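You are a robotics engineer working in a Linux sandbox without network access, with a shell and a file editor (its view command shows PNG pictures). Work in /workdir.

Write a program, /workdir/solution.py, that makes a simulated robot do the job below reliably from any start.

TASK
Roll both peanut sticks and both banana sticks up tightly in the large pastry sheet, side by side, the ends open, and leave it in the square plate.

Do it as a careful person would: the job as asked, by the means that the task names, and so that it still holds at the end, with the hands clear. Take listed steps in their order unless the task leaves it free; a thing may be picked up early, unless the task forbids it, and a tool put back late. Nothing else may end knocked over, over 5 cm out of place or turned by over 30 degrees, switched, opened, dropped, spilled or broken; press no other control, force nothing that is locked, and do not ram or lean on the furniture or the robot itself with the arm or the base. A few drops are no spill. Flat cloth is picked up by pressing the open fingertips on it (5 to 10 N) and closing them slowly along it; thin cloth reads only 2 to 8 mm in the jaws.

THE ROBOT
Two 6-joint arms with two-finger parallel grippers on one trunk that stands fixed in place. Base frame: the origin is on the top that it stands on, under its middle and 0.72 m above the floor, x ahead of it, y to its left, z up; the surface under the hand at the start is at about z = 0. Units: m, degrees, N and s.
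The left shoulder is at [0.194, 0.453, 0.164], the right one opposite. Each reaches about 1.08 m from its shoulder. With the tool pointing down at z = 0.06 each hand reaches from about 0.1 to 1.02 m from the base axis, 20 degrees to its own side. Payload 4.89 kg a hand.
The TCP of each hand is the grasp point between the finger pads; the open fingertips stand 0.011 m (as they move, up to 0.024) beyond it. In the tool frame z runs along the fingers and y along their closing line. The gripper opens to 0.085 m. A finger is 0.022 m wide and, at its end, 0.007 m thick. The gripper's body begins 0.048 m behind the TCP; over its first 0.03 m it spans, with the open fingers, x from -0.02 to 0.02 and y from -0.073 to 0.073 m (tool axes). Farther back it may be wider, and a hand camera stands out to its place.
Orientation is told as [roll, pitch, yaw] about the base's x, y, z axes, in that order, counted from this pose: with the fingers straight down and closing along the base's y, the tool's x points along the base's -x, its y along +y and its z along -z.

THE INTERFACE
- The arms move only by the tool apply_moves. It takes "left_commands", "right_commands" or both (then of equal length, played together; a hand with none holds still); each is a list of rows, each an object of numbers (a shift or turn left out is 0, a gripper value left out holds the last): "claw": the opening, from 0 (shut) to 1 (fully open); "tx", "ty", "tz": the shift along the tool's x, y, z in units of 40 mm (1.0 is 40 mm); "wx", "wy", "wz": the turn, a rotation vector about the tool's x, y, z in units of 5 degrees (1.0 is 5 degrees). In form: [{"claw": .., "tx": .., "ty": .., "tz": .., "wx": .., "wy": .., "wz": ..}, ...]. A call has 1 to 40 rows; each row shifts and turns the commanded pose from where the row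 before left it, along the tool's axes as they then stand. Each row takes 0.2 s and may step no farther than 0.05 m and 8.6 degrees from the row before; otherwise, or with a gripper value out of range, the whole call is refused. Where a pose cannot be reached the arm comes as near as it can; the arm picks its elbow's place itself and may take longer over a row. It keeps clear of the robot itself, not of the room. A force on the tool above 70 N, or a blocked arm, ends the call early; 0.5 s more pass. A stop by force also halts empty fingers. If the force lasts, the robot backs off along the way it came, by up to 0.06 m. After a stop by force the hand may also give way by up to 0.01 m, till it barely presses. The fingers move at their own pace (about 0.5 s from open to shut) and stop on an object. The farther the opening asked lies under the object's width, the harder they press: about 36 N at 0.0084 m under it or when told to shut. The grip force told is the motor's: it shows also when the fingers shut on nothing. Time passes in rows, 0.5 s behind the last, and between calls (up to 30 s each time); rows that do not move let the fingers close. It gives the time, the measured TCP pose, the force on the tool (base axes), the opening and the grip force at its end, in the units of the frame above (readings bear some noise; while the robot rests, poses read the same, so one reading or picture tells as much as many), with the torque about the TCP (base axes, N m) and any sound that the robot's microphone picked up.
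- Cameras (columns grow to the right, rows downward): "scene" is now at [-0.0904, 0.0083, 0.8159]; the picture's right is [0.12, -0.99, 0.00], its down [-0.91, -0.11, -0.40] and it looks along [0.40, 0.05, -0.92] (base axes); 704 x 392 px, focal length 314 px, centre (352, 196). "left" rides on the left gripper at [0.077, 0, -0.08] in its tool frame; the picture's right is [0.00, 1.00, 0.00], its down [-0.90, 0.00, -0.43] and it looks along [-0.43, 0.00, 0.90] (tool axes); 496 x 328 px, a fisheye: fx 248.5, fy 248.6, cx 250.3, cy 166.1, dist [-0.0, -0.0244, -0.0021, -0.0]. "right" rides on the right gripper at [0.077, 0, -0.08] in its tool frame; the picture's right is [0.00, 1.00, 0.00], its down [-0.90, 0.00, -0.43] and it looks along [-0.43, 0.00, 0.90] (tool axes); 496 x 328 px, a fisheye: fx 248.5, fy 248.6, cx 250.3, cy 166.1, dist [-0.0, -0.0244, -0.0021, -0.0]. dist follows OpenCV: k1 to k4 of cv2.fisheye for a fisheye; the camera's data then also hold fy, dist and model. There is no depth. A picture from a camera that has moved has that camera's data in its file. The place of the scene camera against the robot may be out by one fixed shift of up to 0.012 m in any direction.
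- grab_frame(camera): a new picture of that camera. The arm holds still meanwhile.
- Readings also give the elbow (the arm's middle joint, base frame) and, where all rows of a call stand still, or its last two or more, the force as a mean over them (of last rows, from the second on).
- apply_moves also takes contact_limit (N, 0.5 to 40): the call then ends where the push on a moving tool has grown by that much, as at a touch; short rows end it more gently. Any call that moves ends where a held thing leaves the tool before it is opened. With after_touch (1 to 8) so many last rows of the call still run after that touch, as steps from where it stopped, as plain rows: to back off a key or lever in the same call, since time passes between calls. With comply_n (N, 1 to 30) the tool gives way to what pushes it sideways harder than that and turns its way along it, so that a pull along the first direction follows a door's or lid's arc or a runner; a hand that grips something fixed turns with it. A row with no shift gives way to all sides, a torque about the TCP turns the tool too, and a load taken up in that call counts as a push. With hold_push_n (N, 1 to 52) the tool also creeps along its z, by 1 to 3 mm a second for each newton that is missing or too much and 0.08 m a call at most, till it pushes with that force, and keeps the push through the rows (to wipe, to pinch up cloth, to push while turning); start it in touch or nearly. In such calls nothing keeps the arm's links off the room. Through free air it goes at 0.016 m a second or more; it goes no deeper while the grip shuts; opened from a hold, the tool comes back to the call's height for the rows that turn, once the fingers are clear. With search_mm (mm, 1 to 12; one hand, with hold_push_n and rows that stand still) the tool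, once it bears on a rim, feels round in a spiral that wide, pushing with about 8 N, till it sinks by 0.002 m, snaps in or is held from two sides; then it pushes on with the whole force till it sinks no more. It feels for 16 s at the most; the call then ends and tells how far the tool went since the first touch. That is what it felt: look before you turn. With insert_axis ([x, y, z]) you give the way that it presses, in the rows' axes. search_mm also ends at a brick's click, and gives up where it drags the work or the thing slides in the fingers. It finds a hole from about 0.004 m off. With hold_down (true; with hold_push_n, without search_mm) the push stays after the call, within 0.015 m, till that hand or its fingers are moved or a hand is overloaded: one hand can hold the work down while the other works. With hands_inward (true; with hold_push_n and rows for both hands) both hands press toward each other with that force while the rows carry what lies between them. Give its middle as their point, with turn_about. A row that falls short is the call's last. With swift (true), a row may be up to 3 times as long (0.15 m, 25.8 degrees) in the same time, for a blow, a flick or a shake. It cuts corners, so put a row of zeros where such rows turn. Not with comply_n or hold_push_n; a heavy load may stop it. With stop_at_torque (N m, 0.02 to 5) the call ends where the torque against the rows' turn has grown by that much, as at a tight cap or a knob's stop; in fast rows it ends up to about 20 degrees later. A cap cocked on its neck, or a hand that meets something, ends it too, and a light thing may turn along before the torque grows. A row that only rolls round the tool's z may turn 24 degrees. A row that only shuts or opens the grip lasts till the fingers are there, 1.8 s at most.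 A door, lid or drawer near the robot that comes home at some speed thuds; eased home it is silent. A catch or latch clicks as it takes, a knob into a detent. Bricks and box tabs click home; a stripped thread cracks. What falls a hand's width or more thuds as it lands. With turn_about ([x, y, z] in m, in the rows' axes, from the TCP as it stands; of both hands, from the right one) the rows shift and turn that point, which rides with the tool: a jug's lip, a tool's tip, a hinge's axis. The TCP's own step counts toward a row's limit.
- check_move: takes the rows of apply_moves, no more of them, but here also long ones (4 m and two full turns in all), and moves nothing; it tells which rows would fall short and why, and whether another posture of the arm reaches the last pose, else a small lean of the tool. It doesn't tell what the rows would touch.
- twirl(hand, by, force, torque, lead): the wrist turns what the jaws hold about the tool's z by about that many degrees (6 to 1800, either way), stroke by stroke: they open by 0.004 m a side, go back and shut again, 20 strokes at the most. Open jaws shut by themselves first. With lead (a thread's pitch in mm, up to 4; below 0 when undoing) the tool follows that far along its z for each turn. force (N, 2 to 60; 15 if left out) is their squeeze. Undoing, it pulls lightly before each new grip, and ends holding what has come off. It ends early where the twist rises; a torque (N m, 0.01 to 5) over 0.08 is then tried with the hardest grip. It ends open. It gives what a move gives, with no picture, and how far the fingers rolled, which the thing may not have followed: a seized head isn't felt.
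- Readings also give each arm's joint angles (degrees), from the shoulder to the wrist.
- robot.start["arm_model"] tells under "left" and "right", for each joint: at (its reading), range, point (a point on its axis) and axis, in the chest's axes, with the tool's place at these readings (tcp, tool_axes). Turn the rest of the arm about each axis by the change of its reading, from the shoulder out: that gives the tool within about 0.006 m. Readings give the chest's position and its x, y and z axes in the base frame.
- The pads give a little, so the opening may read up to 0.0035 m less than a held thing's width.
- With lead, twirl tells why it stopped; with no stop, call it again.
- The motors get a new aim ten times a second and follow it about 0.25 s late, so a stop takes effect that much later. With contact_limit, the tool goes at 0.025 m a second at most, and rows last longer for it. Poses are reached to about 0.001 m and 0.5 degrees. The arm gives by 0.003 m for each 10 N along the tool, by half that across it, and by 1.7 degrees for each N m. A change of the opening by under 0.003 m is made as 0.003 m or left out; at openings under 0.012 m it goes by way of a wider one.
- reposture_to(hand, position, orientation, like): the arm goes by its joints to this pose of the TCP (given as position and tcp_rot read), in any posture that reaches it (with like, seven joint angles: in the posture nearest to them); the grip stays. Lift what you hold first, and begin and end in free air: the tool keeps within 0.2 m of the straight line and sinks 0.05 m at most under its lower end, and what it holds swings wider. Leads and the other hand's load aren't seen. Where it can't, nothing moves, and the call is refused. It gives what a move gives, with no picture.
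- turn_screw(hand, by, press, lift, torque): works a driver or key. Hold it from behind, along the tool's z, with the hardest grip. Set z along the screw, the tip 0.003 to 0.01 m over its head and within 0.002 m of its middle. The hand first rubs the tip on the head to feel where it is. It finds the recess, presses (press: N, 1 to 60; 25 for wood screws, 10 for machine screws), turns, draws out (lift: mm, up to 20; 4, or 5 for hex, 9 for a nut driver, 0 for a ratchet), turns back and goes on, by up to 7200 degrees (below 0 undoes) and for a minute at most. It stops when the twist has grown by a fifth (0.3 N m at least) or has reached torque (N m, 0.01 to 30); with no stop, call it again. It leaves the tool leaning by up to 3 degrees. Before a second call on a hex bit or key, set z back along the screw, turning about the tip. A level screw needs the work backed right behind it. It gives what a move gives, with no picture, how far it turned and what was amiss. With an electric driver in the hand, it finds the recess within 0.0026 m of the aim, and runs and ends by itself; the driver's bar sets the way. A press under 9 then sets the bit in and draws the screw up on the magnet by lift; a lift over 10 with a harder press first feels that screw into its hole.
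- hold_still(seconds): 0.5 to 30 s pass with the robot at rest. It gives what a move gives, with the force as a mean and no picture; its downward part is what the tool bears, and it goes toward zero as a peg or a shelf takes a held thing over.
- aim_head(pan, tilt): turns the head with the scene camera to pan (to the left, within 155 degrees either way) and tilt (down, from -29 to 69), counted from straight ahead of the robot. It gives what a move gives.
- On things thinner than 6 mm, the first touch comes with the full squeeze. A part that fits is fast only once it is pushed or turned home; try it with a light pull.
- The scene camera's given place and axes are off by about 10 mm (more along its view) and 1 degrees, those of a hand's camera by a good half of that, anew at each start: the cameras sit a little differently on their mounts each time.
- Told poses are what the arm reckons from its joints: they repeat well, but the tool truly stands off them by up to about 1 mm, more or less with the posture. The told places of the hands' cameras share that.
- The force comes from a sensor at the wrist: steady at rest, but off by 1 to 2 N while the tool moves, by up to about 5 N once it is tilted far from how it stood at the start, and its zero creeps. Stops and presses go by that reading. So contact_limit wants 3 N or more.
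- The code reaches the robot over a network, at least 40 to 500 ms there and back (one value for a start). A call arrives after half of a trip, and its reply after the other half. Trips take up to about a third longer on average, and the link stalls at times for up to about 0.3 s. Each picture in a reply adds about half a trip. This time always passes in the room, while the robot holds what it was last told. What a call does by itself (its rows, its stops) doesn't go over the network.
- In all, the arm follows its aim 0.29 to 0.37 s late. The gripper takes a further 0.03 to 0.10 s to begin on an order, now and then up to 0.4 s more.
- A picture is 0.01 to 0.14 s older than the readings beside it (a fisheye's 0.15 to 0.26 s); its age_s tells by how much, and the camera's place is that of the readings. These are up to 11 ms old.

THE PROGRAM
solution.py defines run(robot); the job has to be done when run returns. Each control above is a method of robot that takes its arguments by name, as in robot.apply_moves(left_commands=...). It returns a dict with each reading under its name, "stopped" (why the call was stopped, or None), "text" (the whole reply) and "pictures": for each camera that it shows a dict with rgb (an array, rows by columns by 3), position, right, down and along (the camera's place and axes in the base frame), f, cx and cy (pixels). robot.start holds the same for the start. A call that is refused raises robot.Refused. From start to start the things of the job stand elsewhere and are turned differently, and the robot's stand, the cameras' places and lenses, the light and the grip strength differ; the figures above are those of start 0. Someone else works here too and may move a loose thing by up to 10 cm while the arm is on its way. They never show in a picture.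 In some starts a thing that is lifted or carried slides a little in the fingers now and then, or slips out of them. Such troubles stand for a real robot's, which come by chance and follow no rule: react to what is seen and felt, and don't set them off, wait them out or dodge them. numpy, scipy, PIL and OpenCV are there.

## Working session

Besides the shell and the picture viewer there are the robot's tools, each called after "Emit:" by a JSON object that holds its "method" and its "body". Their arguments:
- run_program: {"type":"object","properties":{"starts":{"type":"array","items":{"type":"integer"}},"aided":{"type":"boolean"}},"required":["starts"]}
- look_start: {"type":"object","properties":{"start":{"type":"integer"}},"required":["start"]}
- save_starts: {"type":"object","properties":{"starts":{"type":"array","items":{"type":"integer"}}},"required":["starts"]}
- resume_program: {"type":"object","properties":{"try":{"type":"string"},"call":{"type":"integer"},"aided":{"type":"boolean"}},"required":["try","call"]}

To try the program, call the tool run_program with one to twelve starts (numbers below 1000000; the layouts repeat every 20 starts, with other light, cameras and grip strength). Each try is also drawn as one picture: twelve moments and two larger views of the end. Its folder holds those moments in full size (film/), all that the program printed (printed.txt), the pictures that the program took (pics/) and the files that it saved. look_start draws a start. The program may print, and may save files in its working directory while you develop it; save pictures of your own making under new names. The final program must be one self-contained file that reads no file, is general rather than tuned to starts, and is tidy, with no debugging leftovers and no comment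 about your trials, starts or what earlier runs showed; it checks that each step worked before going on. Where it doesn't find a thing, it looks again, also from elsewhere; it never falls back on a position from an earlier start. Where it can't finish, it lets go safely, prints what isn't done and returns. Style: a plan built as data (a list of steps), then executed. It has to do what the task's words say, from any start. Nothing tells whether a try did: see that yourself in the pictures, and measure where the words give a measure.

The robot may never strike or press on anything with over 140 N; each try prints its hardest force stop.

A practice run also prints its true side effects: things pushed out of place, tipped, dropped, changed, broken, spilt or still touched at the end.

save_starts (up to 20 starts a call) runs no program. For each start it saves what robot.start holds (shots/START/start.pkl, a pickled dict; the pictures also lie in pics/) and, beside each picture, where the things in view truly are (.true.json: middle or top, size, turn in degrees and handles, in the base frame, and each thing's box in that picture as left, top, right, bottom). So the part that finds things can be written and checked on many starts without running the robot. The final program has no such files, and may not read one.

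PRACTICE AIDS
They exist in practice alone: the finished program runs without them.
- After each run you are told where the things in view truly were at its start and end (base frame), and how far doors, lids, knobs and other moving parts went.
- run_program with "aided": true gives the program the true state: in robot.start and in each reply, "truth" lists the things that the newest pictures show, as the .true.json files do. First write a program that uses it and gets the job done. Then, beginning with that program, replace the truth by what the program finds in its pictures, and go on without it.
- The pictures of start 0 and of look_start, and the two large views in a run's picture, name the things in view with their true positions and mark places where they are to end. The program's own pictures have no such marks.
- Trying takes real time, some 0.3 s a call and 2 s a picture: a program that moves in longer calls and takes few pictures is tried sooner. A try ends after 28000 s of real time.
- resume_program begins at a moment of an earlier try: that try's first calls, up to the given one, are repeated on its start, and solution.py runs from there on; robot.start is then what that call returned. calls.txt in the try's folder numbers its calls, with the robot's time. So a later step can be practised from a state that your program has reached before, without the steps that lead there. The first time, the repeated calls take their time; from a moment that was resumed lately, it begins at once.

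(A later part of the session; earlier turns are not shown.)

View /tmp/a.png

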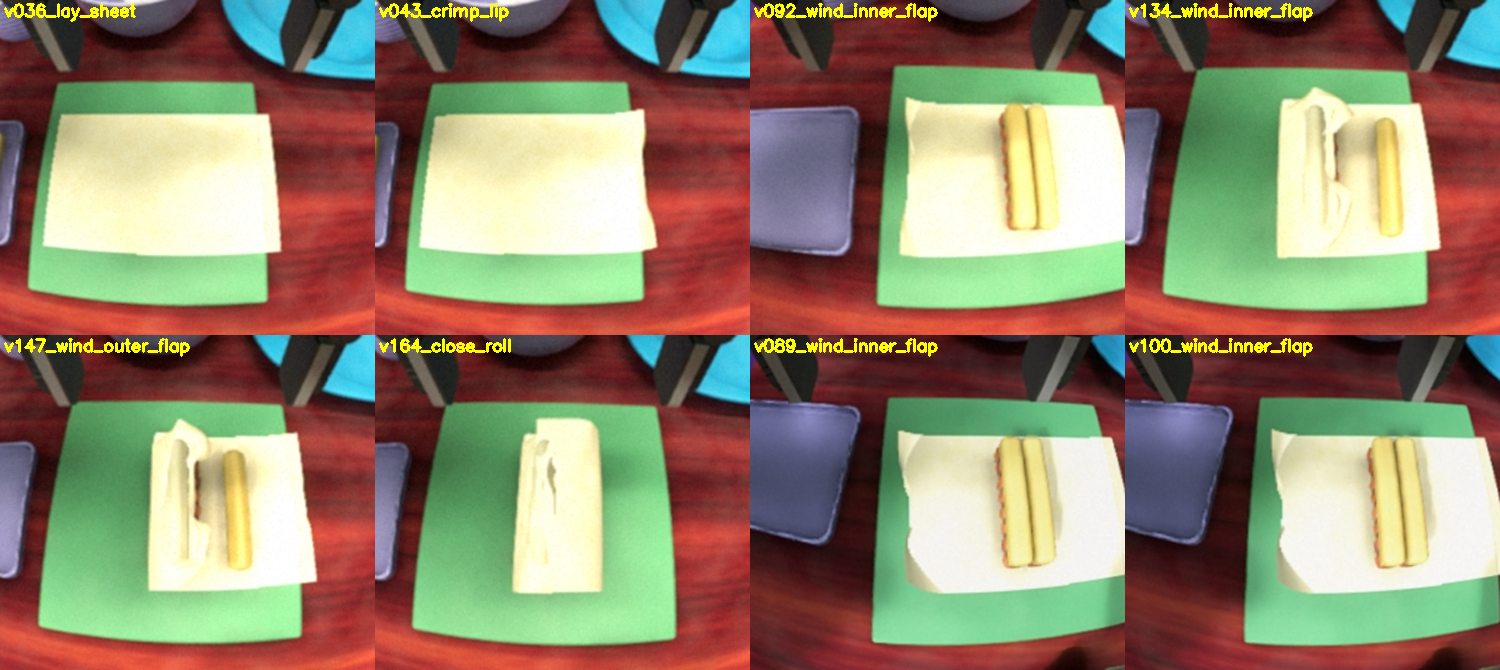

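```bash
cd /workdir; wc -l dev/s/*.py; cat dev/s/a_base.py; cat dev/s/c_hand.py
```

```text
   10 dev/s/_resume.py
  105 dev/s/a_base.py
  305 dev/s/b_vision.py
  169 dev/s/c_hand.py
  558 dev/s/d_job.py
   74 dev/s/hook.py
   15 dev/s/x1.py
 1236 total
"""Roll two peanut sticks and two banana sticks up in a pastry sheet and leave the roll in the plate.

The left hand does the work and finds things with its own camera. It lays the sheet so that one end
hangs over the board's edge, crimps a lip into the other, piles the four sticks side by side across
it, winds both ends round them and carries the roll to the plate.

Lengths are in mm, angles in degrees and forces in N; places are given in the base frame.
"""
import re
from collections import namedtuple
from functools import partial
from itertools import combinations_with_replacement, product

import cv2
import numpy as np
from scipy.optimize import least_squares
from scipy.spatial.transform import Rotation

UP = np.array([0.0, 0.0, 1.0])
POINTING_DOWN = np.diag([-1.0, 1.0, -1.0])
OPEN = 85.0
HEAD_ASIDE = {'pan': 60, 'tilt': 60}

SHEET_LENGTH, STICK_LENGTH, STICK_WIDTH = 198.0, 95.0, 16.0
STICK_GRIP = {'peanut': 15.5, 'banana': 15.0}  # opening for each stick at which the jaws hold it gently
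STICK_SIGHT = 12.0  # height of the part of a stick that a camera sees from above
FLOOR, BOARD, SHEET, RIM = 4.0, 8.0, 9.0, 34.0  # heights: tray's and plate's floor, board, sheet, plate's rim
PILE_TOP = SHEET + 2 * STICK_WIDTH
OVERHANG = 11.5  # of the sheet over the board's edge, enough to get a finger under it
LIP = 14.5  # width of the lip that is crimped into the sheet
LIP_LOSS = 13.0  # by which the standing lip makes the sheet look shorter, at the most
INNER_FLAP = 77.0  # goes up one side of the pile, over its top and round the far edge
WIPE = 25.0  # distance from the roll's middle at which a finger wipes the outer flap down
LOOSE = 38.0  # opening that folds the pastry to the sticks but does not press them
WIDEST_ROLL = 56.0  # a wider one has come open


class Failed(Exception):
    """A step could not be done."""


# ---------------------------------------------------------------------------------------- geometry

def sin(angle):
    return np.sin(np.radians(angle))


def cos(angle):
    return np.cos(np.radians(angle))


def heading(yaw):
    return np.array([cos(yaw), sin(yaw), 0.0])


def bearing(vector):
    return np.degrees(np.arctan2(vector[1], vector[0]))


def nearest(angle, to, period=180):
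    """The angle that equals the given one, but for whole periods, and lies nearest to another."""
    return to + (angle - to + period / 2) % period - period / 2


def raised(point, z):
    return np.array([point[0], point[1], z], float)


def apart(a, b):
    return np.hypot(a[0] - b[0], a[1] - b[1])


def turn(axis, angle):
    return Rotation.from_rotvec(np.asarray(axis, float) * np.radians(angle)).as_matrix()


class Box(namedtuple('Box', 'centre yaw length width')):
    """A level rectangle whose length runs along its yaw."""

    def local(self, points):
        """Coordinates of the points along and across the box."""
        offset = np.asarray(points)[..., :2] - self.centre[:2]
        return offset @ heading(self.yaw)[:2], offset @ heading(self.yaw + 90)[:2]

    def point(self, along, across=0.0):
        return self.centre + heading(self.yaw) * along + heading(self.yaw + 90) * across

    def outside(self, points):
        """How far the points lie outside the outline; below zero within it."""
        along, across = self.local(points)
        return np.maximum(abs(along) - self.length / 2, abs(across) - self.width / 2)

    def facing(self, yaw):
        """The same rectangle, with that side as its length which runs nearest to the yaw."""
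        new = nearest(self.yaw, yaw, 90)
        if round((new - self.yaw) / 90) % 2:
            return Box(self.centre, new, self.width, self.length)
        return self._replace(yaw=new)


def box_around(points, z):
    centre, (length, width), yaw = cv2.minAreaRect(np.float32(points[:, :2]))
    box = Box(raised(centre, z), yaw, length, width)
    return box if length >= width else box.facing(yaw + 90)



# ------------------------------------------------------------------------------------------ motion

# A pose of the TCP and an opening, to be reached in at least so many rows of at most so many mm.
Aim = namedtuple('Aim', 'position axes opening rows pace', defaults=(OPEN, 1, 40.0))


def pointing(yaw, lean=0.0):
    """The tool's axes with the fingers down; a lean tips the hand's body along the yaw."""
    return turn(UP, yaw) @ turn([0, 1, 0], lean) @ POINTING_DOWN


def finger_reach(opening):
    """How far the fingertips, which swing on links, stand beyond the TCP."""
    return np.sqrt(57.1 ** 2 - (opening / 2 - 5) ** 2) - 32.5


def tips_at(point, axes, opening, **timing):
    """The aim that puts the middle between the fingertips at the point."""
    return Aim(point - axes[:, 2] * finger_reach(opening), axes, opening, **timing)


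def corners_at(point, yaw, lean, opening, **timing):
    """The aim that puts the lowest corners of the leaning fingers on both sides of the point."""
    axes = pointing(yaw, lean)
    return tips_at(point + 3 * heading(yaw) + 11 * axes[:, 0], axes, opening, **timing)


class Section:
    """An upright plane in which the jaws open. Places in it are a distance along its yaw and a height."""

    def __init__(self, origin, yaw):
        self.origin, self.yaw = raised(origin, 0), yaw

    def distance(self, point):
        return (point - self.origin) @ heading(self.yaw)

    def at(self, distance, z, opening, tilt=0.0, finger=0, **timing):
        """The aim with the fingertips there; finger -1 or 1 puts the near or the far one there instead.

        A tilt tips the hand's body toward larger distances.
        """
        tipped = turn(heading(self.yaw + 90), tilt)
        point = self.origin + distance * heading(self.yaw) + z * UP
        point -= finger * opening / 2 * tipped @ heading(self.yaw)
        return tips_at(point, tipped @ pointing(nearest(self.yaw + 90, -30)), opening, **timing)


def split(start, way):
    """One aim for each row of a way."""
    steps = []
    for aim in way:
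        shift = aim.position - start.position
        swing = Rotation.from_matrix(start.axes.T @ aim.axes).as_rotvec(degrees=True)
        most = 23 if np.allclose([*shift, *swing[:2]], 0, atol=1e-7) else 8.4
        count = int(np.ceil(max(aim.rows, np.linalg.norm(shift) / aim.pace, np.linalg.norm(swing) / most) - 1e-6))
        for part in np.arange(1, count + 1) / count:
            axes = start.axes @ Rotation.from_rotvec(swing * part, degrees=True).as_matrix()
            steps.append(Aim(start.position + shift * part, axes, aim.opening))
        start = aim
    return steps


class Hand:
    """One arm, its gripper and its camera."""

    def __init__(self, robot, side):
        self.robot, self.side = robot, side
        self.mount = np.zeros(6)
        self.reply = robot.start
        self.aim = self.measured(OPEN)

    @property
    def width(self):
        return self.reply[f'{self.side}_width'] * 1000

    @property
    def grip(self):
        return self.reply[f'{self.side}_finger_force']

    @property
    def yaw(self):
        return nearest(bearing(self.aim.axes[:, 1]) - 90, -50, 360)

    def holds(self):
        return self.grip > 0.7 and self.width > 0.4

    def measured(self, opening):
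        axes = Rotation.from_euler('xyz', self.reply[f'{self.side}_tcp_rot'], degrees=True).as_matrix()
        return Aim(np.array(self.reply[f'{self.side}_position']) * 1000, axes @ POINTING_DOWN, opening)

    def commands(self, steps):
        rows = []
        for last, step in zip([self.aim, *steps], steps):
            shift = last.axes.T @ (step.position - last.position) / 40
            swing = Rotation.from_matrix(last.axes.T @ step.axes).as_rotvec(degrees=True) / 5
            values = np.round([*shift, *swing, np.clip(step.opening / OPEN, 0, 1)], 7).tolist()
            rows.append(dict(zip(('tx', 'ty', 'tz', 'wx', 'wy', 'wz', 'claw'), values)))
        return {f'{self.side}_commands': rows}

    def reaches(self, *way):
        steps = split(self.aim, way)
        steps = steps[::-int(np.ceil(len(steps) / 40))][::-1]
        return 'every row is in reach' in self.robot.check_move(**self.commands(steps))['text']

    def move(self, *way, holding=False, **options):
        """Follow a way. False if it ended early, at a touch or because what it was holding got lost."""
        steps = split(self.aim, way)
        for _ in range(12):
            batch, steps = steps[:40], steps[40:]
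            self.reply = self.robot.apply_moves(**self.commands(batch), **options)
            stop, short = self.reply['stopped'], 'short by' in self.reply['text']
            row = re.search(r'row (\d+)', stop or '')
            done = min(int(row[1]), len(batch)) if row else len(batch)
            self.settle(batch[done - 1], bool(stop) or short or 'hold_push_n' in options)
            if short:
                raise Failed('a pose was out of reach')
            if holding and not self.holds():
                return False
            if stop and 'left the tool' in stop:
                steps = split(self.aim, batch[done:] + steps)
            elif stop and 'contact_limit' in options:
                return False
            elif stop:
                raise Failed(stop)
            if not steps:
                return True
        raise Failed('the arm keeps stopping')

    def settle(self, aim, interrupted):
        """Keep track of the commanded pose, from which the next rows count."""
        measured = self.measured(aim.opening)
        free = np.linalg.norm(self.reply[f'{self.side}_contact_force']) < 2.5
        astray = (np.linalg.norm(measured.position - aim.position) > 0.9
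                  or Rotation.from_matrix(measured.axes.T @ aim.axes).magnitude() > np.radians(0.9))
        self.aim = measured if interrupted or free and astray else aim

    def route(self, aim):
        """A way through free air to the aim, which turns the wrist the way round that its range allows."""
        here = self.aim._replace(opening=aim.opening, rows=1, pace=40.0)
        way = [here._replace(position=raised(here.position, 85))] if here.position[2] < 75 else []
        swing = nearest(bearing(aim.axes[:, 1]) - 90, -50, 360) - self.yaw
        if abs(swing) > 100:
            way += [(way or [here])[0]._replace(axes=turn(UP, swing * part) @ here.axes) for part in (0.5, 1)]
        return [*way, aim]

    def look(self):
        """A picture from the hand's camera, without the parts that the fingers hide."""
        position, axes = self.aim[:2]
        reach, half = finger_reach(self.width), self.width / 2
        profile = ((0, reach), (9, reach), (-2, reach - 36), (24, reach - 36), (20, -50), (-18, -50))
        fingers = [position + np.array([(x, side * (half + y), z) for x in (-12, 12) for y, z in profile]) @ axes.T
                   for side in (-1, 1)]
        return View(self.robot.grab_frame(camera=self.side)['pictures'][self.side], self.mount, fingers)

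    def look_from(self, aim):
        """Go there, come to rest and look."""
        self.move(*self.route(aim), aim._replace(rows=2))
        return self.look()

    def look_at(self, point, distance, yaw):
        """Look down on a point, leaning the hand where the arm needs the room; None if out of reach."""
        for lean in (0, 20, 28, 36, 44):
            axes = pointing(yaw, lean)
            aim = Aim(point - axes @ [12, 0, distance], axes)
            if self.reaches(*self.route(aim)):
                return self.look_from(aim)
        return None
```

```bash
cd /workdir; sed -n 1,420p dev/s/d_job.py
```

```text
# --------------------------------------------------------------------------------------------- job

def side_by_side(sticks):
    """The rectangle around two sticks that lie so that one grip takes both, else None."""
    first, second = sticks
    skew = nearest(second.yaw - first.yaw, 0)
    pair = Box((first.centre + second.centre) / 2, nearest(first.yaw + skew / 2, 0), STICK_LENGTH, 0)
    along, across = pair.local(first.centre)
    if abs(skew) > 16 or abs(along) > 4 or abs(across) > 28 or abs(first.centre[2] - second.centre[2]) > 2:
        return None
    return pair._replace(width=2 * abs(across) + STICK_WIDTH + 11 * sin(abs(skew)))


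class Job:
    """What is known about the work, and the steps. A step looks, acts and raises Failed if it didn't work."""

    def __init__(self, robot):
        self.robot = robot
        self.hand = Hand(robot, 'left')
        self.attempt = 0
        self.board = self.plate = self.sheet = self.pile = self.roll = self.landing = None
        self.has_lip = False
        self.stick_places = {}
        self.stiffness = 4.3  # of the jaws in N/mm; measured when they first shut on the sheet

    # ---- looking

    def search(self, what, finder, point, distance, yaw):
        """Look at a point, and again from other sides and from higher up, until the finder succeeds."""
        for aside, swing, farther in ((0, 0, 0), (30, -25, 25), (-30, 20, 25), (0, 0, 110), (0, -70, 110)):
            view = self.hand.look_at(point + aside * heading(yaw + 90), distance + farther, yaw + swing)
            found = view and finder(view)
            if found:
                return found
        raise Failed(f'{what} is not to be seen')

    def scene_views(self):
        yield View(self.robot.start['pictures']['scene'])
        for pan in (0, 35, -35):
            self.robot.aim_head(pan=pan, tilt=60)
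            view = View(self.robot.grab_frame(camera='scene')['pictures']['scene'])
            self.robot.aim_head(**HEAD_ASIDE)
            yield view

    def look_over_board(self, what, finder):
        return self.search(what, finder, self.board.point(0, -30), 165, self.board.yaw)

    def see_sheet(self):
        """Measure the board and the spread sheet, whose lip is counted as if it lay flat."""
        def finder(view):
            chart = Chart(view, self.board.centre, BOARD, 260)
            board = find_board(chart, self.board)
            sheet = board and find_sheet(chart, board.centre)
            return sheet and (board, *sheet)

        self.board, sheet, self.has_lip = self.look_over_board('the spread sheet', finder)
        if not self.has_lip:
            sheet = sheet._replace(yaw=nearest(sheet.yaw, self.board.yaw + 60))
        folded = np.clip(SHEET_LENGTH - sheet.length, 0, LIP_LOSS * self.has_lip)
        self.sheet = sheet._replace(centre=sheet.point(folded / 2), length=sheet.length + folded)

    def overhang(self, end):
        return -self.board.local(end)[1] - self.board.width / 2

    def from_hanging_end(self):
        return Section(self.sheet.point(-self.sheet.length / 2), self.sheet.yaw)

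    def see_sticks(self, kind, near, count=2):
        """So many sticks of a kind, the nearest to a point, from close above them if they lie together."""
        def on_pile(bar):
            return SHEET + STICK_WIDTH if kind == 'banana' and self.pile and self.pile.outside(bar.centre) < 2 else None

        def finder(view):
            sticks = find_sticks(Chart(view, near, near[2] + STICK_SIGHT, 330), kind, on_pile)
            return len(sticks) >= count and sorted(sticks, key=lambda stick: apart(stick.centre, near))[:count]

        for _ in range(3):
            sticks = self.search(f'a {kind} stick', finder, near, 110, self.board.yaw / 2)
            middle = np.mean([stick.centre for stick in sticks], 0)
            if apart(middle, near) < 25:
                break
            near = middle
        return sticks

    def see_pile(self):
        """How far the pastry reaches to the hanging end and to the lip's side of the pile, and how bare its top is."""
        def finder(view):
            chart = Chart(view, self.pile.centre, PILE_TOP - 3)
            outline = pastry_outline(chart, self.pile.centre)
            if outline is None:
                return None
            along, across = self.pile.local(outline)
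            low, high = np.percentile(across[abs(along) < 25], [10, 90])
            top = self.pile._replace(length=70, width=22).outside(chart.places) < 0
            return -low, high, chart.mask('peanut', 'banana')[top].mean()

        return self.search('the pastry', finder, self.pile.centre, 140, self.pile.yaw)

    def see_end(self, side):
        """How far from the pile's middle the sheet ends on the lip's side (1) or on the other (-1)."""
        def finder(view):
            outline = pastry_outline(Chart(view, self.pile.centre, BOARD - 1), self.pile.centre)
            along, across = np.zeros((2, 0)) if outline is None else self.pile.local(outline)
            edge = abs(across[(abs(along) < 14) & (side * across > 0)])
            return len(edge) > 10 and np.median(edge[edge > edge.max() - 12])

        return self.search("the sheet's end", finder, self.pile.point(0, 70 * side), 140, self.pile.yaw)

    def see_roll(self, near):
        def finder(view):
            return find_roll(Chart(view, near.centre, near.centre[2] + 30, 330), near.centre, 260)

        for _ in range(3):
            roll = self.search('a closed roll', finder, near.centre, 140, nearest(near.yaw, -30))
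            ground = BOARD if self.board.outside(roll.centre) < 10 else FLOOR * (self.plate.outside(roll.centre) < 0)
            roll = roll._replace(centre=raised(roll.centre, ground), yaw=nearest(roll.yaw, near.yaw))
            if apart(roll.centre, near.centre) < 25:
                break
            near = roll
        return roll

    # ---- handling

    def squeeze(self, pose, opening, least, most):
        """Close on something until the jaws press within the given forces; returns the opening."""
        for _ in range(6):
            self.hand.move(pose(opening, rows=3))
            if least <= self.hand.grip <= most:
                return opening
            opening += np.clip((self.hand.grip - (least + most) / 2) / self.stiffness * 0.8, -1.5, 2)
            self.hand.move(pose(opening + 5, rows=2))  # the jaws make no small steps
        raise Failed('the jaws found no gentle hold')

    def descend(self, aim, slack):
        """Lower the hand to the aim. A touch within the slack above it ends the way; returns by how much."""
        if self.hand.move(aim._replace(pace=5.0), contact_limit=9):
            return 0.0
        early = self.hand.aim.position[2] - aim.position[2] + 1.5
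        if early > slack:
            raise Failed('something is in the way of the fingers')
        return early

    def shift_sticks(self, kind, count, bundle, goal):
        """Take one stick or a pair, which the jaws push together, and lay it down at the goal."""
        hand, width = self.hand, count * STICK_WIDTH
        wide = min(OPEN, bundle.width + 9)
        nearer = nearest(bundle.yaw, goal.yaw)
        lifted = raised(bundle.centre, max(bundle.centre[2], goal.centre[2]) + 45)
        for yaw, lean in product((nearer, nearest(nearer + 180, -50, 360)), (20, 28, 36, 44)):
            high = corners_at(lifted, yaw, lean, wide)
            over = corners_at(goal.centre + 42 * UP, goal.yaw, lean, wide)
            if hand.reaches(*hand.route(high), corners_at(bundle.centre, yaw, lean, wide), high, over):
                break
        else:
            raise Failed('the sticks are out of reach')
        hand.move(*hand.route(high), corners_at(bundle.centre + 24 * UP, yaw, lean, wide))
        low = bundle.centre + 2.2 * UP
        low = low + self.descend(corners_at(low, yaw, lean, wide), 9) * UP
        pose = partial(corners_at, low, yaw, lean)
        hand.move(*map(pose, np.linspace(wide - 4, width + 2, int((wide - width) / 4.6) + 1)))
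        opening = self.squeeze(pose, count * STICK_GRIP[kind], 1.5, 6.5)
        if abs(hand.width - width) > 3:
            raise Failed('the jaws did not get the sticks')
        down = partial(corners_at, goal.centre + 2.7 * UP, goal.yaw, lean)
        if not hand.move(corners_at(lifted, yaw, lean, opening, pace=15),
                         corners_at(goal.centre + 42 * UP, goal.yaw, lean, opening), down(opening, pace=10),
                         holding=True):
            raise Failed('the sticks slipped from the fingers')
        hand.move(down(width + 6, rows=3), corners_at(goal.centre + 52 * UP, goal.yaw, lean, width + 6, pace=15))

    def pair_up(self, kind, sticks):
        """Bring two sticks that lie apart next to each other on the free part of the sheet."""
        section = self.from_hanging_end()
        slots = [Box(section.origin + distance * heading(section.yaw) + SHEET * UP, section.yaw - 90, 0, 0)
                 for distance in (32, 60)]
        sticks = sorted(sticks, key=lambda stick: apart(stick.centre, slots[0].centre))
        slots.sort(key=lambda slot: -apart(slot.centre, sticks[1].centre))
        for stick, slot in zip(sticks, slots):
            stick, = self.see_sticks(kind, stick.centre, 1)
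            self.shift_sticks(kind, 1, stick._replace(width=STICK_WIDTH + 4), slot)
        self.stick_places[kind] = (slots[0].centre + slots[1].centre) / 2

    def drag_sheet(self, point, yaw, shift, angle):
        """Press two fingertips on the sheet at a point, and move and turn it with them."""
        hand, point = self.hand, raised(point, SHEET)
        yaw = nearest(yaw, -45 - angle / 2)
        pose = partial(tips_at, axes=pointing(yaw), opening=50)
        hand.move(*hand.route(pose(point + 45 * UP)), pose(point + 5 * UP, pace=25), pose(point - 1.7 * UP, rows=2))
        start, rows = hand.aim, max(2, abs(angle) / 24)
        hand.move(*(Aim(start.position + shift * part, turn(UP, angle * part) @ start.axes, 50, rows, 3.0)
                    for part in (1 / 3, 2 / 3, 1)), hold_push_n=6)
        hand.move(tips_at(point + shift + 40 * UP, pointing(yaw + angle), 50, pace=20))

    def slide_sheet(self, goal, angle):
        """Move the sheet by its middle to the goal, and turn it."""
        middle, shift = self.sheet.centre, raised(goal - self.sheet.centre, 0)
        if abs(angle) > 45:  # one turn, about the point that stays in place, does both
            middle, shift = middle + shift / 2 + np.cross(UP, shift) / 2 * cos(angle / 2) / sin(angle / 2), 0 * shift
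        lag = np.clip(0.2 * angle, -6.5, 6.5)  # of the sheet behind the fingers
        self.drag_sheet(middle, self.sheet.yaw + 90, shift, angle + lag)

    def pull_sheet(self, distance):
        """Move the sheet lengthwise by its leading end, so that it does not buckle."""
        lead = self.sheet.point(60 * np.sign(distance))
        self.drag_sheet(lead, self.sheet.yaw, distance * heading(self.sheet.yaw), 0)

    def clasp_pile(self, shift=0.0):
        """Press the pile together from both sides, and slide it that far across itself."""
        section = Section(self.pile.centre, self.pile.yaw + 90)
        z = SHEET + 2.5
        self.hand.move(*self.hand.route(section.at(0, 50, 45)))
        self.descend(section.at(0, z, 45), 0)
        self.hand.move(section.at(0, z, 40), section.at(0, z, 36))
        opening = self.squeeze(partial(section.at, 0, z), 2 * STICK_WIDTH - 0.2, 1.0, 7)
        width = self.hand.width
        self.hand.move(section.at(shift, z, opening, pace=3.0), section.at(shift, z, 39, rows=2),
                       section.at(shift, 60, 39, pace=16))
        self.pile = self.pile._replace(centre=self.pile.point(0, shift))
        if abs(width - 2 * STICK_WIDTH) > 3.5:
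            raise Failed('the sticks do not lie close together')

    def scoop(self, section):
        """Slip one finger under the hanging end, lift it and shut the jaws on it."""
        under = partial(section.at, finger=-1)
        way = [(-5, 2.3, -20, 2), (2, 2.4, -20, 3), (2.5, 6, -23, 1), (3.5, 10, -27, 1), (7, 14, -31, 1), (11, 16, -35, 1)]
        self.hand.move(*self.hand.route(section.at(5, 70, 22, -10)), under(-6, 30, 22, -20), under(-5, 8, 22, -20, pace=20))
        self.hand.move(*(under(distance, z, 22, tilt, rows=rows) for distance, z, tilt, rows in way),
                       *(under(12, 16, opening, -35) for opening in (16, 10, 5, 0, 0)))
        self.stiffness = np.clip(self.hand.grip / 8.4, 2, 6)

    def pinch_lip(self, section):
        """Shut the upright jaws on the standing lip."""
        self.hand.move(*self.hand.route(section.at(12, 60, 26)), section.at(12, 30, 26), section.at(12, 11, 26, rows=3),
                       *(section.at(distance, 11, opening)
                         for distance, opening in ((12.5, 18), (13, 11), (14, 5), (LIP, 0), (LIP, 0))))

    def pluck(self, section):
        """Pick up an end that lies flat: push its edge into a loop with one finger and shut on that."""
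        hand, outer = self.hand, partial(section.at, finger=-1)
        hand.move(*hand.route(outer(-4, 60, 40, -4)), outer(-4, 14, 40, -4), outer(-4, BOARD, 40, -4, rows=2))
        hand.move(hand.aim._replace(position=hand.aim.position + 12 * heading(section.yaw), rows=4), hold_push_n=3)
        hand.move(*(outer(distance, SHEET + 0.7, opening)
                    for distance, opening in ((8, 40), (10, 30), (12, 20), (14, 12), (16, 7), (18, 3), (20, 0), (20, 0))))

    def wind(self, section, held, top, tilt):
        """Swing the end that is held at that distance up and round the pile, keeping it taut, and let go."""
        hand = self.hand
        side = section.distance(self.pile.centre) - STICK_WIDTH
        radius = side - held
        way = [section.at(side - radius * cos(angle), SHEET + radius * sin(angle), 0, tilt * (1 - angle / 88))
               for angle in (12, 24, 36, 48, 60, 72, 88)]
        radius -= top - SHEET - 1  # from here on it bends round the pile's upper edge
        z = top + np.clip(34.5 - radius, 4, 8.5)  # the lower finger has to clear the pile
        last = np.degrees(np.arccos((z - top) / radius))
        distance = side + radius * sin(last)
        for tilt in (60, 52, 45, 39, 33, 26, 20, 14, 8):
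            if hand.reaches(section.at(side, 70, 0), section.at(distance + 3, z, 0, tilt + 1)):
                break
        way += [section.at(side + radius * sin(angle), top + radius * cos(angle), 0, tilt * angle / last)
                for angle in np.linspace(0, last, 9)[1:]]
        hand.move(*way)
        away = [section.at(distance, z, opening, tilt, 1) for opening in (7, 14)]
        if tilt > 40:
            away += [section.at(distance + 16 * sin(tilt - 10), z + 16 * cos(tilt - 10), 14, tilt - 5, 1, rows=3),
                     section.at(distance + 10, 75, 14)]
        else:
            away += [section.at(distance - 8, z + 13, 28, tilt / 2, -1, rows=3), section.at(distance - 8, 66, 40, 0, -1, rows=3)]
        hand.move(*away)

    def clasp_roll(self, section, z, near, far, slack=0.0):
        """Come down on both sides of the roll, at those distances, and close the jaws on it loosely."""
        middle, wide = (far - near) / 2, near + far
        self.hand.move(*self.hand.route(section.at(middle, 60, wide)), section.at(middle, 48, wide))
        z += self.descend(section.at(middle, z, wide), slack)
        parts = np.linspace(1, 0, int((wide - LOOSE) / 4) + 1)[1:]
        self.hand.move(*(section.at(middle * part, z, LOOSE + (wide - LOOSE) * part) for part in parts),
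                       section.at(0, z, LOOSE))
        return z

    def release_roll(self, section, z):
        """Open so wide that no finger brushes the flap up, and rise."""
        self.hand.move(section.at(0, z, 46), section.at(2, z, 60, rows=2), section.at(2, 60, 60, pace=16))

    def let_go(self):
        """Set down what the jaws hold, open them and rise clear."""
        hand = self.hand
        if hand.holds() and hand.width > 8:
            hand.move(hand.aim._replace(position=raised(hand.aim.position, 25), pace=5.0), contact_limit=5)
        loose = hand.aim._replace(opening=min(OPEN, max(hand.aim.opening, hand.width) + 8), rows=2)
        hand.move(loose, loose._replace(position=raised(loose.position, max(loose.position[2], 110)), pace=15.0))

    # ---- the steps

    def take_position(self):
        """Bring the left hand in over the table and swing the right arm round out of its way."""
        x, y, z = self.hand.aim.position
        places = []
        if y > 720:  # beyond the screen that stands beside the table: clear its rail and go over it
            y = max(y, 990) if z < 380 else y
            places = [(x, y, z), (x, y, 470)]
        places += [(420, 500, 470 if places else max(z, 260)), (380, 250, 260)]
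        self.robot.aim_head(**HEAD_ASIDE)
        right = Hand(self.robot, 'right')
        right.move(Aim(np.array([280, -190, 340]), pointing(-20)),
                   *(Aim([60, -420, 340] + 285 * heading(angle), pointing(-20)) for angle in range(65, 146, 20)))
        self.hand.move(*(Aim(np.array(place, float), pointing(0)) for place in places))

    def survey(self):
        """Find the board and the plate, and calibrate the hand's camera on the board."""
        for view in self.scene_views():
            self.board = spot_board(Chart(view, [380, 0], BOARD, 450))
            self.plate = find_plate(Chart(view, [380, 0], RIM, 450))
            if self.board and self.plate:
                break
        else:
            raise Failed('the board and the plate are not to be seen')
        rough = self.board
        board = self.search('the board', lambda view: spot_board(Chart(view, rough.centre, BOARD, 260)),
                            rough.centre, 215, rough.yaw)
        views = []
        for aside, swing, z in ((0, -180, 190), (0, -90, 150), (-55, 0, 170), (55, 0, 200)):
            aim = Aim(raised(board.point(0, aside), z + 15 * self.attempt), pointing(board.yaw + swing))
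            if self.hand.reaches(*self.hand.route(aim)):
                views.append(self.hand.look_from(aim))
        result = calibrate(views, board.centre)
        if result is None:
            raise Failed('the views of the board do not agree')
        self.hand.mount, self.board = result

    def find_filling(self):
        """Note roughly where the sticks lie, looking round the board if need be."""
        for azimuth, distance in ((90, 55), (90, 150), (45, 150), (-90, 120), (-45, 150), (0, 100)):
            point = self.board.centre + distance * heading(self.board.yaw + azimuth)
            view = self.hand.look_at(point, 190, self.board.yaw)
            for kind in {'peanut', 'banana'} - set(self.stick_places) if view else ():
                sticks = find_sticks(Chart(view, point, FLOOR + STICK_SIGHT, 330), kind, lambda bar: None)
                sticks = sorted(sticks, key=lambda stick: stick.centre[2] != FLOOR)[:2]
                if len(sticks) == 2:
                    self.stick_places[kind] = (sticks[0].centre + sticks[1].centre) / 2
            if len(self.stick_places) == 2:
                return
        raise Failed('the sticks are not all to be seen')

    def lay_sheet(self):
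        """Slide the sheet until it lies across the board with a plain end hanging over the right edge."""
        for slides in range(6):
            self.see_sheet()
            end = self.sheet.point(-self.sheet.length / 2)
            angle = nearest(self.board.yaw + 90 - self.sheet.yaw, -60, 360)
            allowed = 1 if slides < 3 else 1.6
            if abs(self.board.local(end)[0]) > 14 * allowed or abs(angle) > (4 if self.has_lip else 7) * allowed:
                length = min(self.sheet.length, SHEET_LENGTH)
                self.slide_sheet(self.board.point(0, (length - self.board.width) / 2 - OVERHANG), angle)
            elif abs(self.overhang(end) - OVERHANG) > 2.5 * allowed:
                self.pull_sheet(self.overhang(end) - OVERHANG)
            else:
                return
        raise Failed('the sheet does not follow the fingers')

    def crimp_lip(self):
        """Fold the hanging end up so that it stays standing and can be gripped from above later."""
        if self.attempt:
            self.lay_sheet()
        if self.has_lip:
            return
        section = self.from_hanging_end()
        self.scoop(section)
        self.hand.move(section.at(14, 17, 0, -18, rows=3), section.at(15, 15, 0, rows=3),
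                       section.at(15, BOARD, 0, rows=3), section.at(15, BOARD, 0, rows=2))
        self.hand.move(*(section.at(15, 10, opening) for opening in (0, 10, 26, 26)), section.at(15, 60, 26, rows=3))
        self.see_sheet()
        if not self.has_lip:
            raise Failed('the lip did not stay up')

    def lay_pair(self, kind, layer):
        """Lay both sticks of a kind side by side across the sheet, as the pile's lower or upper layer."""
        if layer == 0:
            if self.attempt:
                self.see_sheet()
            centre = self.sheet.point(self.sheet.length / 2 - INNER_FLAP - STICK_WIDTH)
            self.pile = Box(raised(centre, SHEET), nearest(self.sheet.yaw + 90, 0), STICK_LENGTH, 2 * STICK_WIDTH)
        goal = self.pile._replace(centre=self.pile.centre + layer * STICK_WIDTH * UP)
        for moves in range(3):
            sticks = self.see_sticks(kind, self.stick_places[kind])
            self.stick_places[kind] = (sticks[0].centre + sticks[1].centre) / 2
            pair = side_by_side(sticks)
            if pair is None:
                self.pair_up(kind, sticks)
                continue
            along, across = goal.local(pair.centre)
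            if abs(along) < 7 and abs(across) < 4.5 and pair.width < 42 and abs(nearest(pair.yaw - goal.yaw, 0)) < 7:
                return
            self.shift_sticks(kind, 2, pair, goal)
            self.stick_places[kind] = goal.centre
        raise Failed(f'the {kind} sticks do not lie on the pile yet')

    def wind_inner_flap(self):
        """Take the sheet by its lip and wind that end over the pile."""
        reach = self.see_end(1)
        if reach < 55:  # it has bunched up beside the pile
            section = Section(self.pile.centre, self.pile.yaw + 90)
            self.release_roll(section, self.clasp_roll(section, SHEET + 3, 24, reach + 5))
        elif self.attempt < 3:
            unfolded = np.clip(INNER_FLAP + STICK_WIDTH, reach, reach + LIP)
            section = Section(self.pile.point(0, unfolded), self.pile.yaw - 90)
            self.pinch_lip(section)
            self.wind(section, LIP, PILE_TOP, 0)
        else:
            section = Section(self.pile.point(0, reach), self.pile.yaw - 90)
            self.pluck(section)
            self.wind(section, 20, PILE_TOP, 0)
        _, spread, bare = self.see_pile()
        if spread > 40 or bare > 0.6 and reach >= 55:
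            raise Failed('the inner flap does not lie over the sticks')

    def wind_outer_flap(self):
        """Take the hanging end and wind it round the pile and the inner flap."""
        reach = self.see_end(-1)
```

```bash
cd /workdir; sed -n 420,900p dev/s/d_job.py; cat dev/s/hook.py; cat dev/b.sh dev/r.py dev/l.sh
```

```text
        reach = self.see_end(-1)
        excess = self.overhang(self.pile.point(0, -reach)) - OVERHANG
        if reach > 85 and abs(excess) > (2 if self.attempt else 4):
            self.clasp_pile(excess)
            reach = self.see_end(-1)
        section = Section(self.pile.point(0, -reach), self.pile.yaw + 90)
        if self.overhang(section.origin) > 5 and self.attempt < 3:
            self.scoop(section)
            self.wind(section, 12, PILE_TOP + 1, -35)
        elif reach > 55:
            self.pluck(section)
            self.wind(section, 20, PILE_TOP + 1, 0)
        spread, _, bare = self.see_pile()
        if spread > 36 or bare > 0.6:
            raise Failed('the outer flap does not lie round the roll')
        self.roll = self.pile._replace(centre=raised(self.pile.centre, BOARD))

    def close_roll(self):
        """Should the inner flap have fallen open meanwhile, wind it on the outside."""
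        if self.see_pile()[1] > 48:
            self.roll = self.roll._replace(yaw=self.pile.yaw + 180)
            self.wind_inner_flap()

    def tighten(self):
        """Wipe the outer flap down near both ends of the roll, without a squeeze that would push the sticks out."""
        for along in (-40, 40):
            section = Section(self.roll.point(along), self.roll.yaw + 90)
            if self.hand.reaches(*self.hand.route(section.at(-3, 60, 56)), section.at(0, BOARD + 4, 36)):
                self.release_roll(section, self.clasp_roll(section, BOARD + 4, 31, WIPE))

    def choose_landing(self):
        """Find a place in the plate's well that keeps clear of what lies there already."""
        def finder(view):
            plate = find_plate(Chart(view, self.plate.centre, RIM, 280))
            return plate and (plate, plate_contents(Chart(view, plate.centre, FLOOR + 5), plate))

        self.plate, contents = self.search('the plate', finder, self.plate.centre, 230, -30)
        centre, yaw = self.plate.centre, -45
        if len(contents):
            yaw = nearest(bearing(contents.mean(0) - centre) + 90, -30)
            gaps = Box(centre, yaw, 0, 0).local(contents)[1]
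            centre = centre - np.sign(gaps.mean()) * np.clip(48 - abs(gaps).min(), 0, 16) * heading(yaw + 90)
        self.landing = Box(centre, yaw, 0, 0)

    def in_plate(self, roll):
        return apart(roll.centre, self.plate.centre) < 30

    def carry_roll(self, opening):
        """Carry the roll to its landing place, following the plate if that has been moved, and set it down."""
        def go(*way):
            if not self.hand.move(*way, holding=True):
                self.roll = Box(raised(self.hand.aim.position, FLOOR), self.hand.yaw, 0, 0)
                raise Failed('the roll slipped from the fingers')

        held = self.hand.aim._replace(opening=opening)
        lift = [held._replace(position=held.position + rise * UP, rows=rows) for rise, rows in ((8, 1), (48, 3))]
        for z in (60, 150, 60, 150):
            landing = Section(self.landing.centre, self.landing.yaw + 90)
            go(*lift, landing.at(0, z, opening), landing.at(0, z, opening))
            lift = []
            plate = find_plate(Chart(self.hand.look(), self.plate.centre, RIM, 300))
            if plate and apart(plate.centre, self.plate.centre) < 15:
                break
            if plate:
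                self.landing = self.landing._replace(centre=self.landing.centre + plate.centre - self.plate.centre)
                self.plate = self.plate._replace(centre=plate.centre)
        self.roll = self.landing
        landing = Section(self.landing.centre, self.landing.yaw + 90)
        go(landing.at(0, 25, opening), landing.at(0, FLOOR + 3.8, opening, pace=8))
        self.release_roll(landing, FLOOR + 3.8)

    def serve(self):
        """Clasp the roll in the middle, which also presses the outer flap home, and put it in the plate."""
        roll = self.see_roll(self.roll)
        if not self.in_plate(roll):
            untouched = self.attempt == 0 and apart(roll.centre, self.roll.centre) < 15
            self.roll = self.roll if untouched else roll
            section = Section(self.roll.centre, self.roll.yaw + 90)
            near = min(roll.width / 2 - section.distance(roll.centre) + 6, OPEN / 2)
            z = self.clasp_roll(section, self.roll.centre[2] + 4, max(near, 28), WIPE if untouched else near, 12)
            self.carry_roll(self.squeeze(partial(section.at, 0, z), 34.8 - 5 / self.stiffness, 3.2, 11))
            roll = self.see_roll(self.roll)
        self.roll = roll
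        if not self.in_plate(roll):
            raise Failed('the roll does not lie in the plate')

    def inspect(self):
        """Make sure that the roll has stayed closed."""
        self.roll = self.see_roll(self.roll) if self.attempt else self.roll
        if self.roll.width > WIDEST_ROLL:
            raise Failed('the roll has come open')


# -------------------------------------------------------------------------------------------- plan

Step = namedtuple('Step', 'title action arguments attempts')

PLAN = [
    Step('bring the arms into position', Job.take_position, (), 1),
    Step('find the board and the plate', Job.survey, (), 3),
    Step('find the sticks', Job.find_filling, (), 2),
    Step('lay the sheet across the board', Job.lay_sheet, (), 2),
    Step('crimp a lip into the hanging end', Job.crimp_lip, (), 4),
    Step('turn the sheet round', Job.lay_sheet, (), 2),
    Step('lay the peanut sticks on the sheet', Job.lay_pair, ('peanut', 0), 4),
    Step('lay the banana sticks on them', Job.lay_pair, ('banana', 1), 4),
    Step('press the sticks together', Job.clasp_pile, (), 2),
    Step('wind the inner flap round the sticks', Job.wind_inner_flap, (), 4),
    Step('wind the outer flap round them', Job.wind_outer_flap, (), 4),
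    Step('close the roll on both sides', Job.close_roll, (), 4),
    Step('tighten the roll', Job.tighten, (), 2),
    Step('find room in the plate', Job.choose_landing, (), 2),
    Step('put the roll in the plate', Job.serve, (), 5),
    Step('leave the roll tightly closed', Job.inspect, (), 2),
]


def carry_out(job, step):
    """Try a step until it works; after each failure the hand lets go and rises."""
    for job.attempt in range(step.attempts):
        try:
            step.action(job, *step.arguments)
            return True
        except (Failed, job.robot.Refused) as trouble:
            print(f'Could not {step.title}: {trouble}.')
        try:
            job.let_go()
        except (Failed, job.robot.Refused) as trouble:
            print(f'Could not draw back: {trouble}.')
    return False


def run(robot):
    job = Job(robot)
    for number, step in enumerate(PLAN):
        if not carry_out(job, step):
            print('Not done: ' + '; '.join(step.title for step in PLAN[number:]) + '.')
            return
    print('The roll lies in the plate.')


# ======== development hooks
import builtins, pickle, sys, traceback, time
_LOG = open('log.txt', 'w')
np.set_printoptions(suppress=True, precision=1, linewidth=200)
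def _log(*a): builtins.print(*a, file=_LOG, flush=True)
def print(*a): _log('!!', *a); builtins.print(*a)
def _who(): 
    f = sys._getframe(2); o = []
    while f and f.f_code.co_name not in ('carry_out', 'run') and len(o) < 9:
        if not f.f_code.co_name.startswith(('_', '<')): o.append(f.f_code.co_name)
        f = f.f_back
    return o[0] + ('<' + o[-1] if len(o) > 1 else '') if o else ''
def _fmt(v):
    if isinstance(v, Box): return f'B({v.centre[0]:.1f},{v.centre[1]:.1f},{v.centre[2]:.0f} y{v.yaw:.1f} {v.length:.1f}x{v.width:.1f})'
    if isinstance(v, (list, tuple)): return '[' + ' '.join(map(_fmt, v)) + ']'
    if isinstance(v, np.ndarray): return str(v) if v.size < 9 else f'<{len(v)}>'
    if isinstance(v, (float, np.floating)): return f'{v:.2f}'
    return str(v)
class _Spy:
    def __init__(s, r): s._r = r; s.n = 0; s.start = r.start; s.Refused = r.Refused; s.truth = None
    def __getattr__(s, name):
        f = getattr(s._r, name)
        def call(**k):
            L = f(**k); s.n += 1
            if name == 'apply_moves':
                h = 'left' if 'left_commands' in k else 'right'
                extra = {a: b for a, b in k.items() if 'commands' not in a}
                _log(f"[{s.n}] {sys._getframe(2).f_code.co_name} {h[0]}{len(k[h+'_commands'])} t={L['time_s']} p={np.array(L[h+'_position'])*1000} r={L[h+'_tcp_rot']} F={L[h+'_contact_force']} w={L[h+'_width']*1000:.1f} g={L[h+'_finger_force']}", (L['stopped'] or '')[:110], *[l[:200] for l in L['text'].split('\n') if 'short by' in l or 'sound' in l])
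            elif name == 'check_move':
                if 'every row is in reach' not in L['text']: _log(f'[{s.n}] check<{sys._getframe(2).f_code.co_name}', L['text'][:130].replace('\n', ' '))
            elif name == 'grab_frame':
                s.truth = L.get('truth')
                T = s.truth.get('things') if isinstance(s.truth, dict) else s.truth
                o = []
                for t in T or []:
                    if t['name'].endswith('stick'): o.append(f"{t['name'][0]}{np.array(t['centre'])*1000}y{t['yaw']:.0f}" + (f"/{t['tilt']}" if t['tilt'] > 4 else ''))
                    if t['name'].endswith('sheet'): o.append(str(np.round(np.array(t['own_corners']) * 1000).astype(int).tolist()).replace(' ', ''))
                _log(f'[{s.n}] pic', *o)
            return L
        return call
_look = Hand.look
def _look2(self):
    v = _look(self); name = f"v{self.robot.n:03d}_{_job.step}"
    cv2.imwrite(name + '.png', v.picture['rgb'][:, :, ::-1]); pickle.dump((v.picture, self.mount, v.hidden, self.robot.truth), open(name + '.pkl', 'wb'))
    return v
Hand.look = _look2
_search = Job.search
def _search2(self, what, *a):
    r = _search(self, what, *a); _log('    seen', what, _fmt(r)); return r
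Job.search = _search2
_carry = carry_out
def carry_out(job, step):
    global _job
    _job = job; job.step = step.action.__name__
    _log('==', step.title, 'call', job.robot.n)
    pickle.dump({k: (tuple(v) if isinstance(v, Box) else v) for k, v in dict(vars(job), mount=job.hand.mount).items() if k not in ('robot', 'hand')}, open(f'state{job.robot.n:03d}.pkl', 'wb'))
    r = _carry(job, step)
    if job.step == 'survey': _log('    mount', job.hand.mount, _fmt(job.board), _fmt(job.plate))
    if job.step == 'find_filling': _log('    places', job.stick_places)
    if job.step == 'choose_landing': _log('    landing', _fmt(job.landing))
    return r
_run = run
def run(robot):
    try:
        _run(_Spy(robot))
        h = _job.hand
        if _job.roll is not None and _job.step == 'inspect' and _job.in_plate(_job.roll):
            _job.step = 'endview'; az = nearest(_job.roll.yaw, 123); d = heading(az)
            aim = Aim(raised(_job.roll.centre + d * 90, 90), turn(np.cross(UP, d), 20) @ pointing(az + 180))
            if h.reaches(aim): h.look_from(aim)
    except Exception:
        _log(traceback.format_exc()); raise
#!/bin/bash
# b.sh [final]: build solution.py
cd /workdir/dev/s; if [ "$1" = final ]; then cat a_base.py b_vision.py c_hand.py d_job.py; else cat a_base.py b_vision.py c_hand.py d_job.py hook.py "$@"; fi > ../../solution.py
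python3 -m py_compile ../../solution.py && (python3 -m pyflakes ../../solution.py 2>/dev/null; wc -l ../../solution.py; date)
# r.py RUN CALL [extra files]: build solution.py so that it resumes at the step that was running at that call
import sys, re, base64, subprocess, pickle
run, call = sys.argv[1], int(sys.argv[2])
titles = []; best = None
for l in open(f'/workdir/runs/{run}/log.txt'):
    m = re.match(r'== (.*) call (\d+)', l)
    if m and int(m[2]) <= call: best = (m[1], int(m[2]))
blob = base64.b64encode(open(f'/workdir/runs/{run}/state{best[1]:03d}.pkl', 'rb').read()).decode()
open('/workdir/dev/s/_resume.py', 'w').write(f'''
import base64
_init = Job.__init__
def _init2(self, robot):
    _init(self, robot); robot.n = {call}
    for k, v in pickle.loads(base64.b64decode("{blob}")).items():
        if k == 'mount': self.hand.mount = v
        else: setattr(self, k, Box(*v) if isinstance(v, tuple) and len(v) == 4 else v)
Job.__init__ = _init2
PLAN = PLAN[[s.title for s in PLAN].index({best[0]!r}):]
''')
print(best)
subprocess.run(['/workdir/dev/b.sh', '_resume.py', *sys.argv[3:]])
#!/bin/bash
# l.sh RUN [pattern]: condensed log
grep -v look_from /workdir/runs/$1/log.txt | sed -E 's/ t=[0-9.]+//; s/ +/ /g; s/\[ /[/g; s/, /,/g; s/\.\]/]/g; s/\. / /g' | awk '{ if ($2=="pic") { k=$0; sub(/^[^ ]+ /,"",k); if (k==last) next; last=k } print }' | cut -c1-${2:-200}
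```

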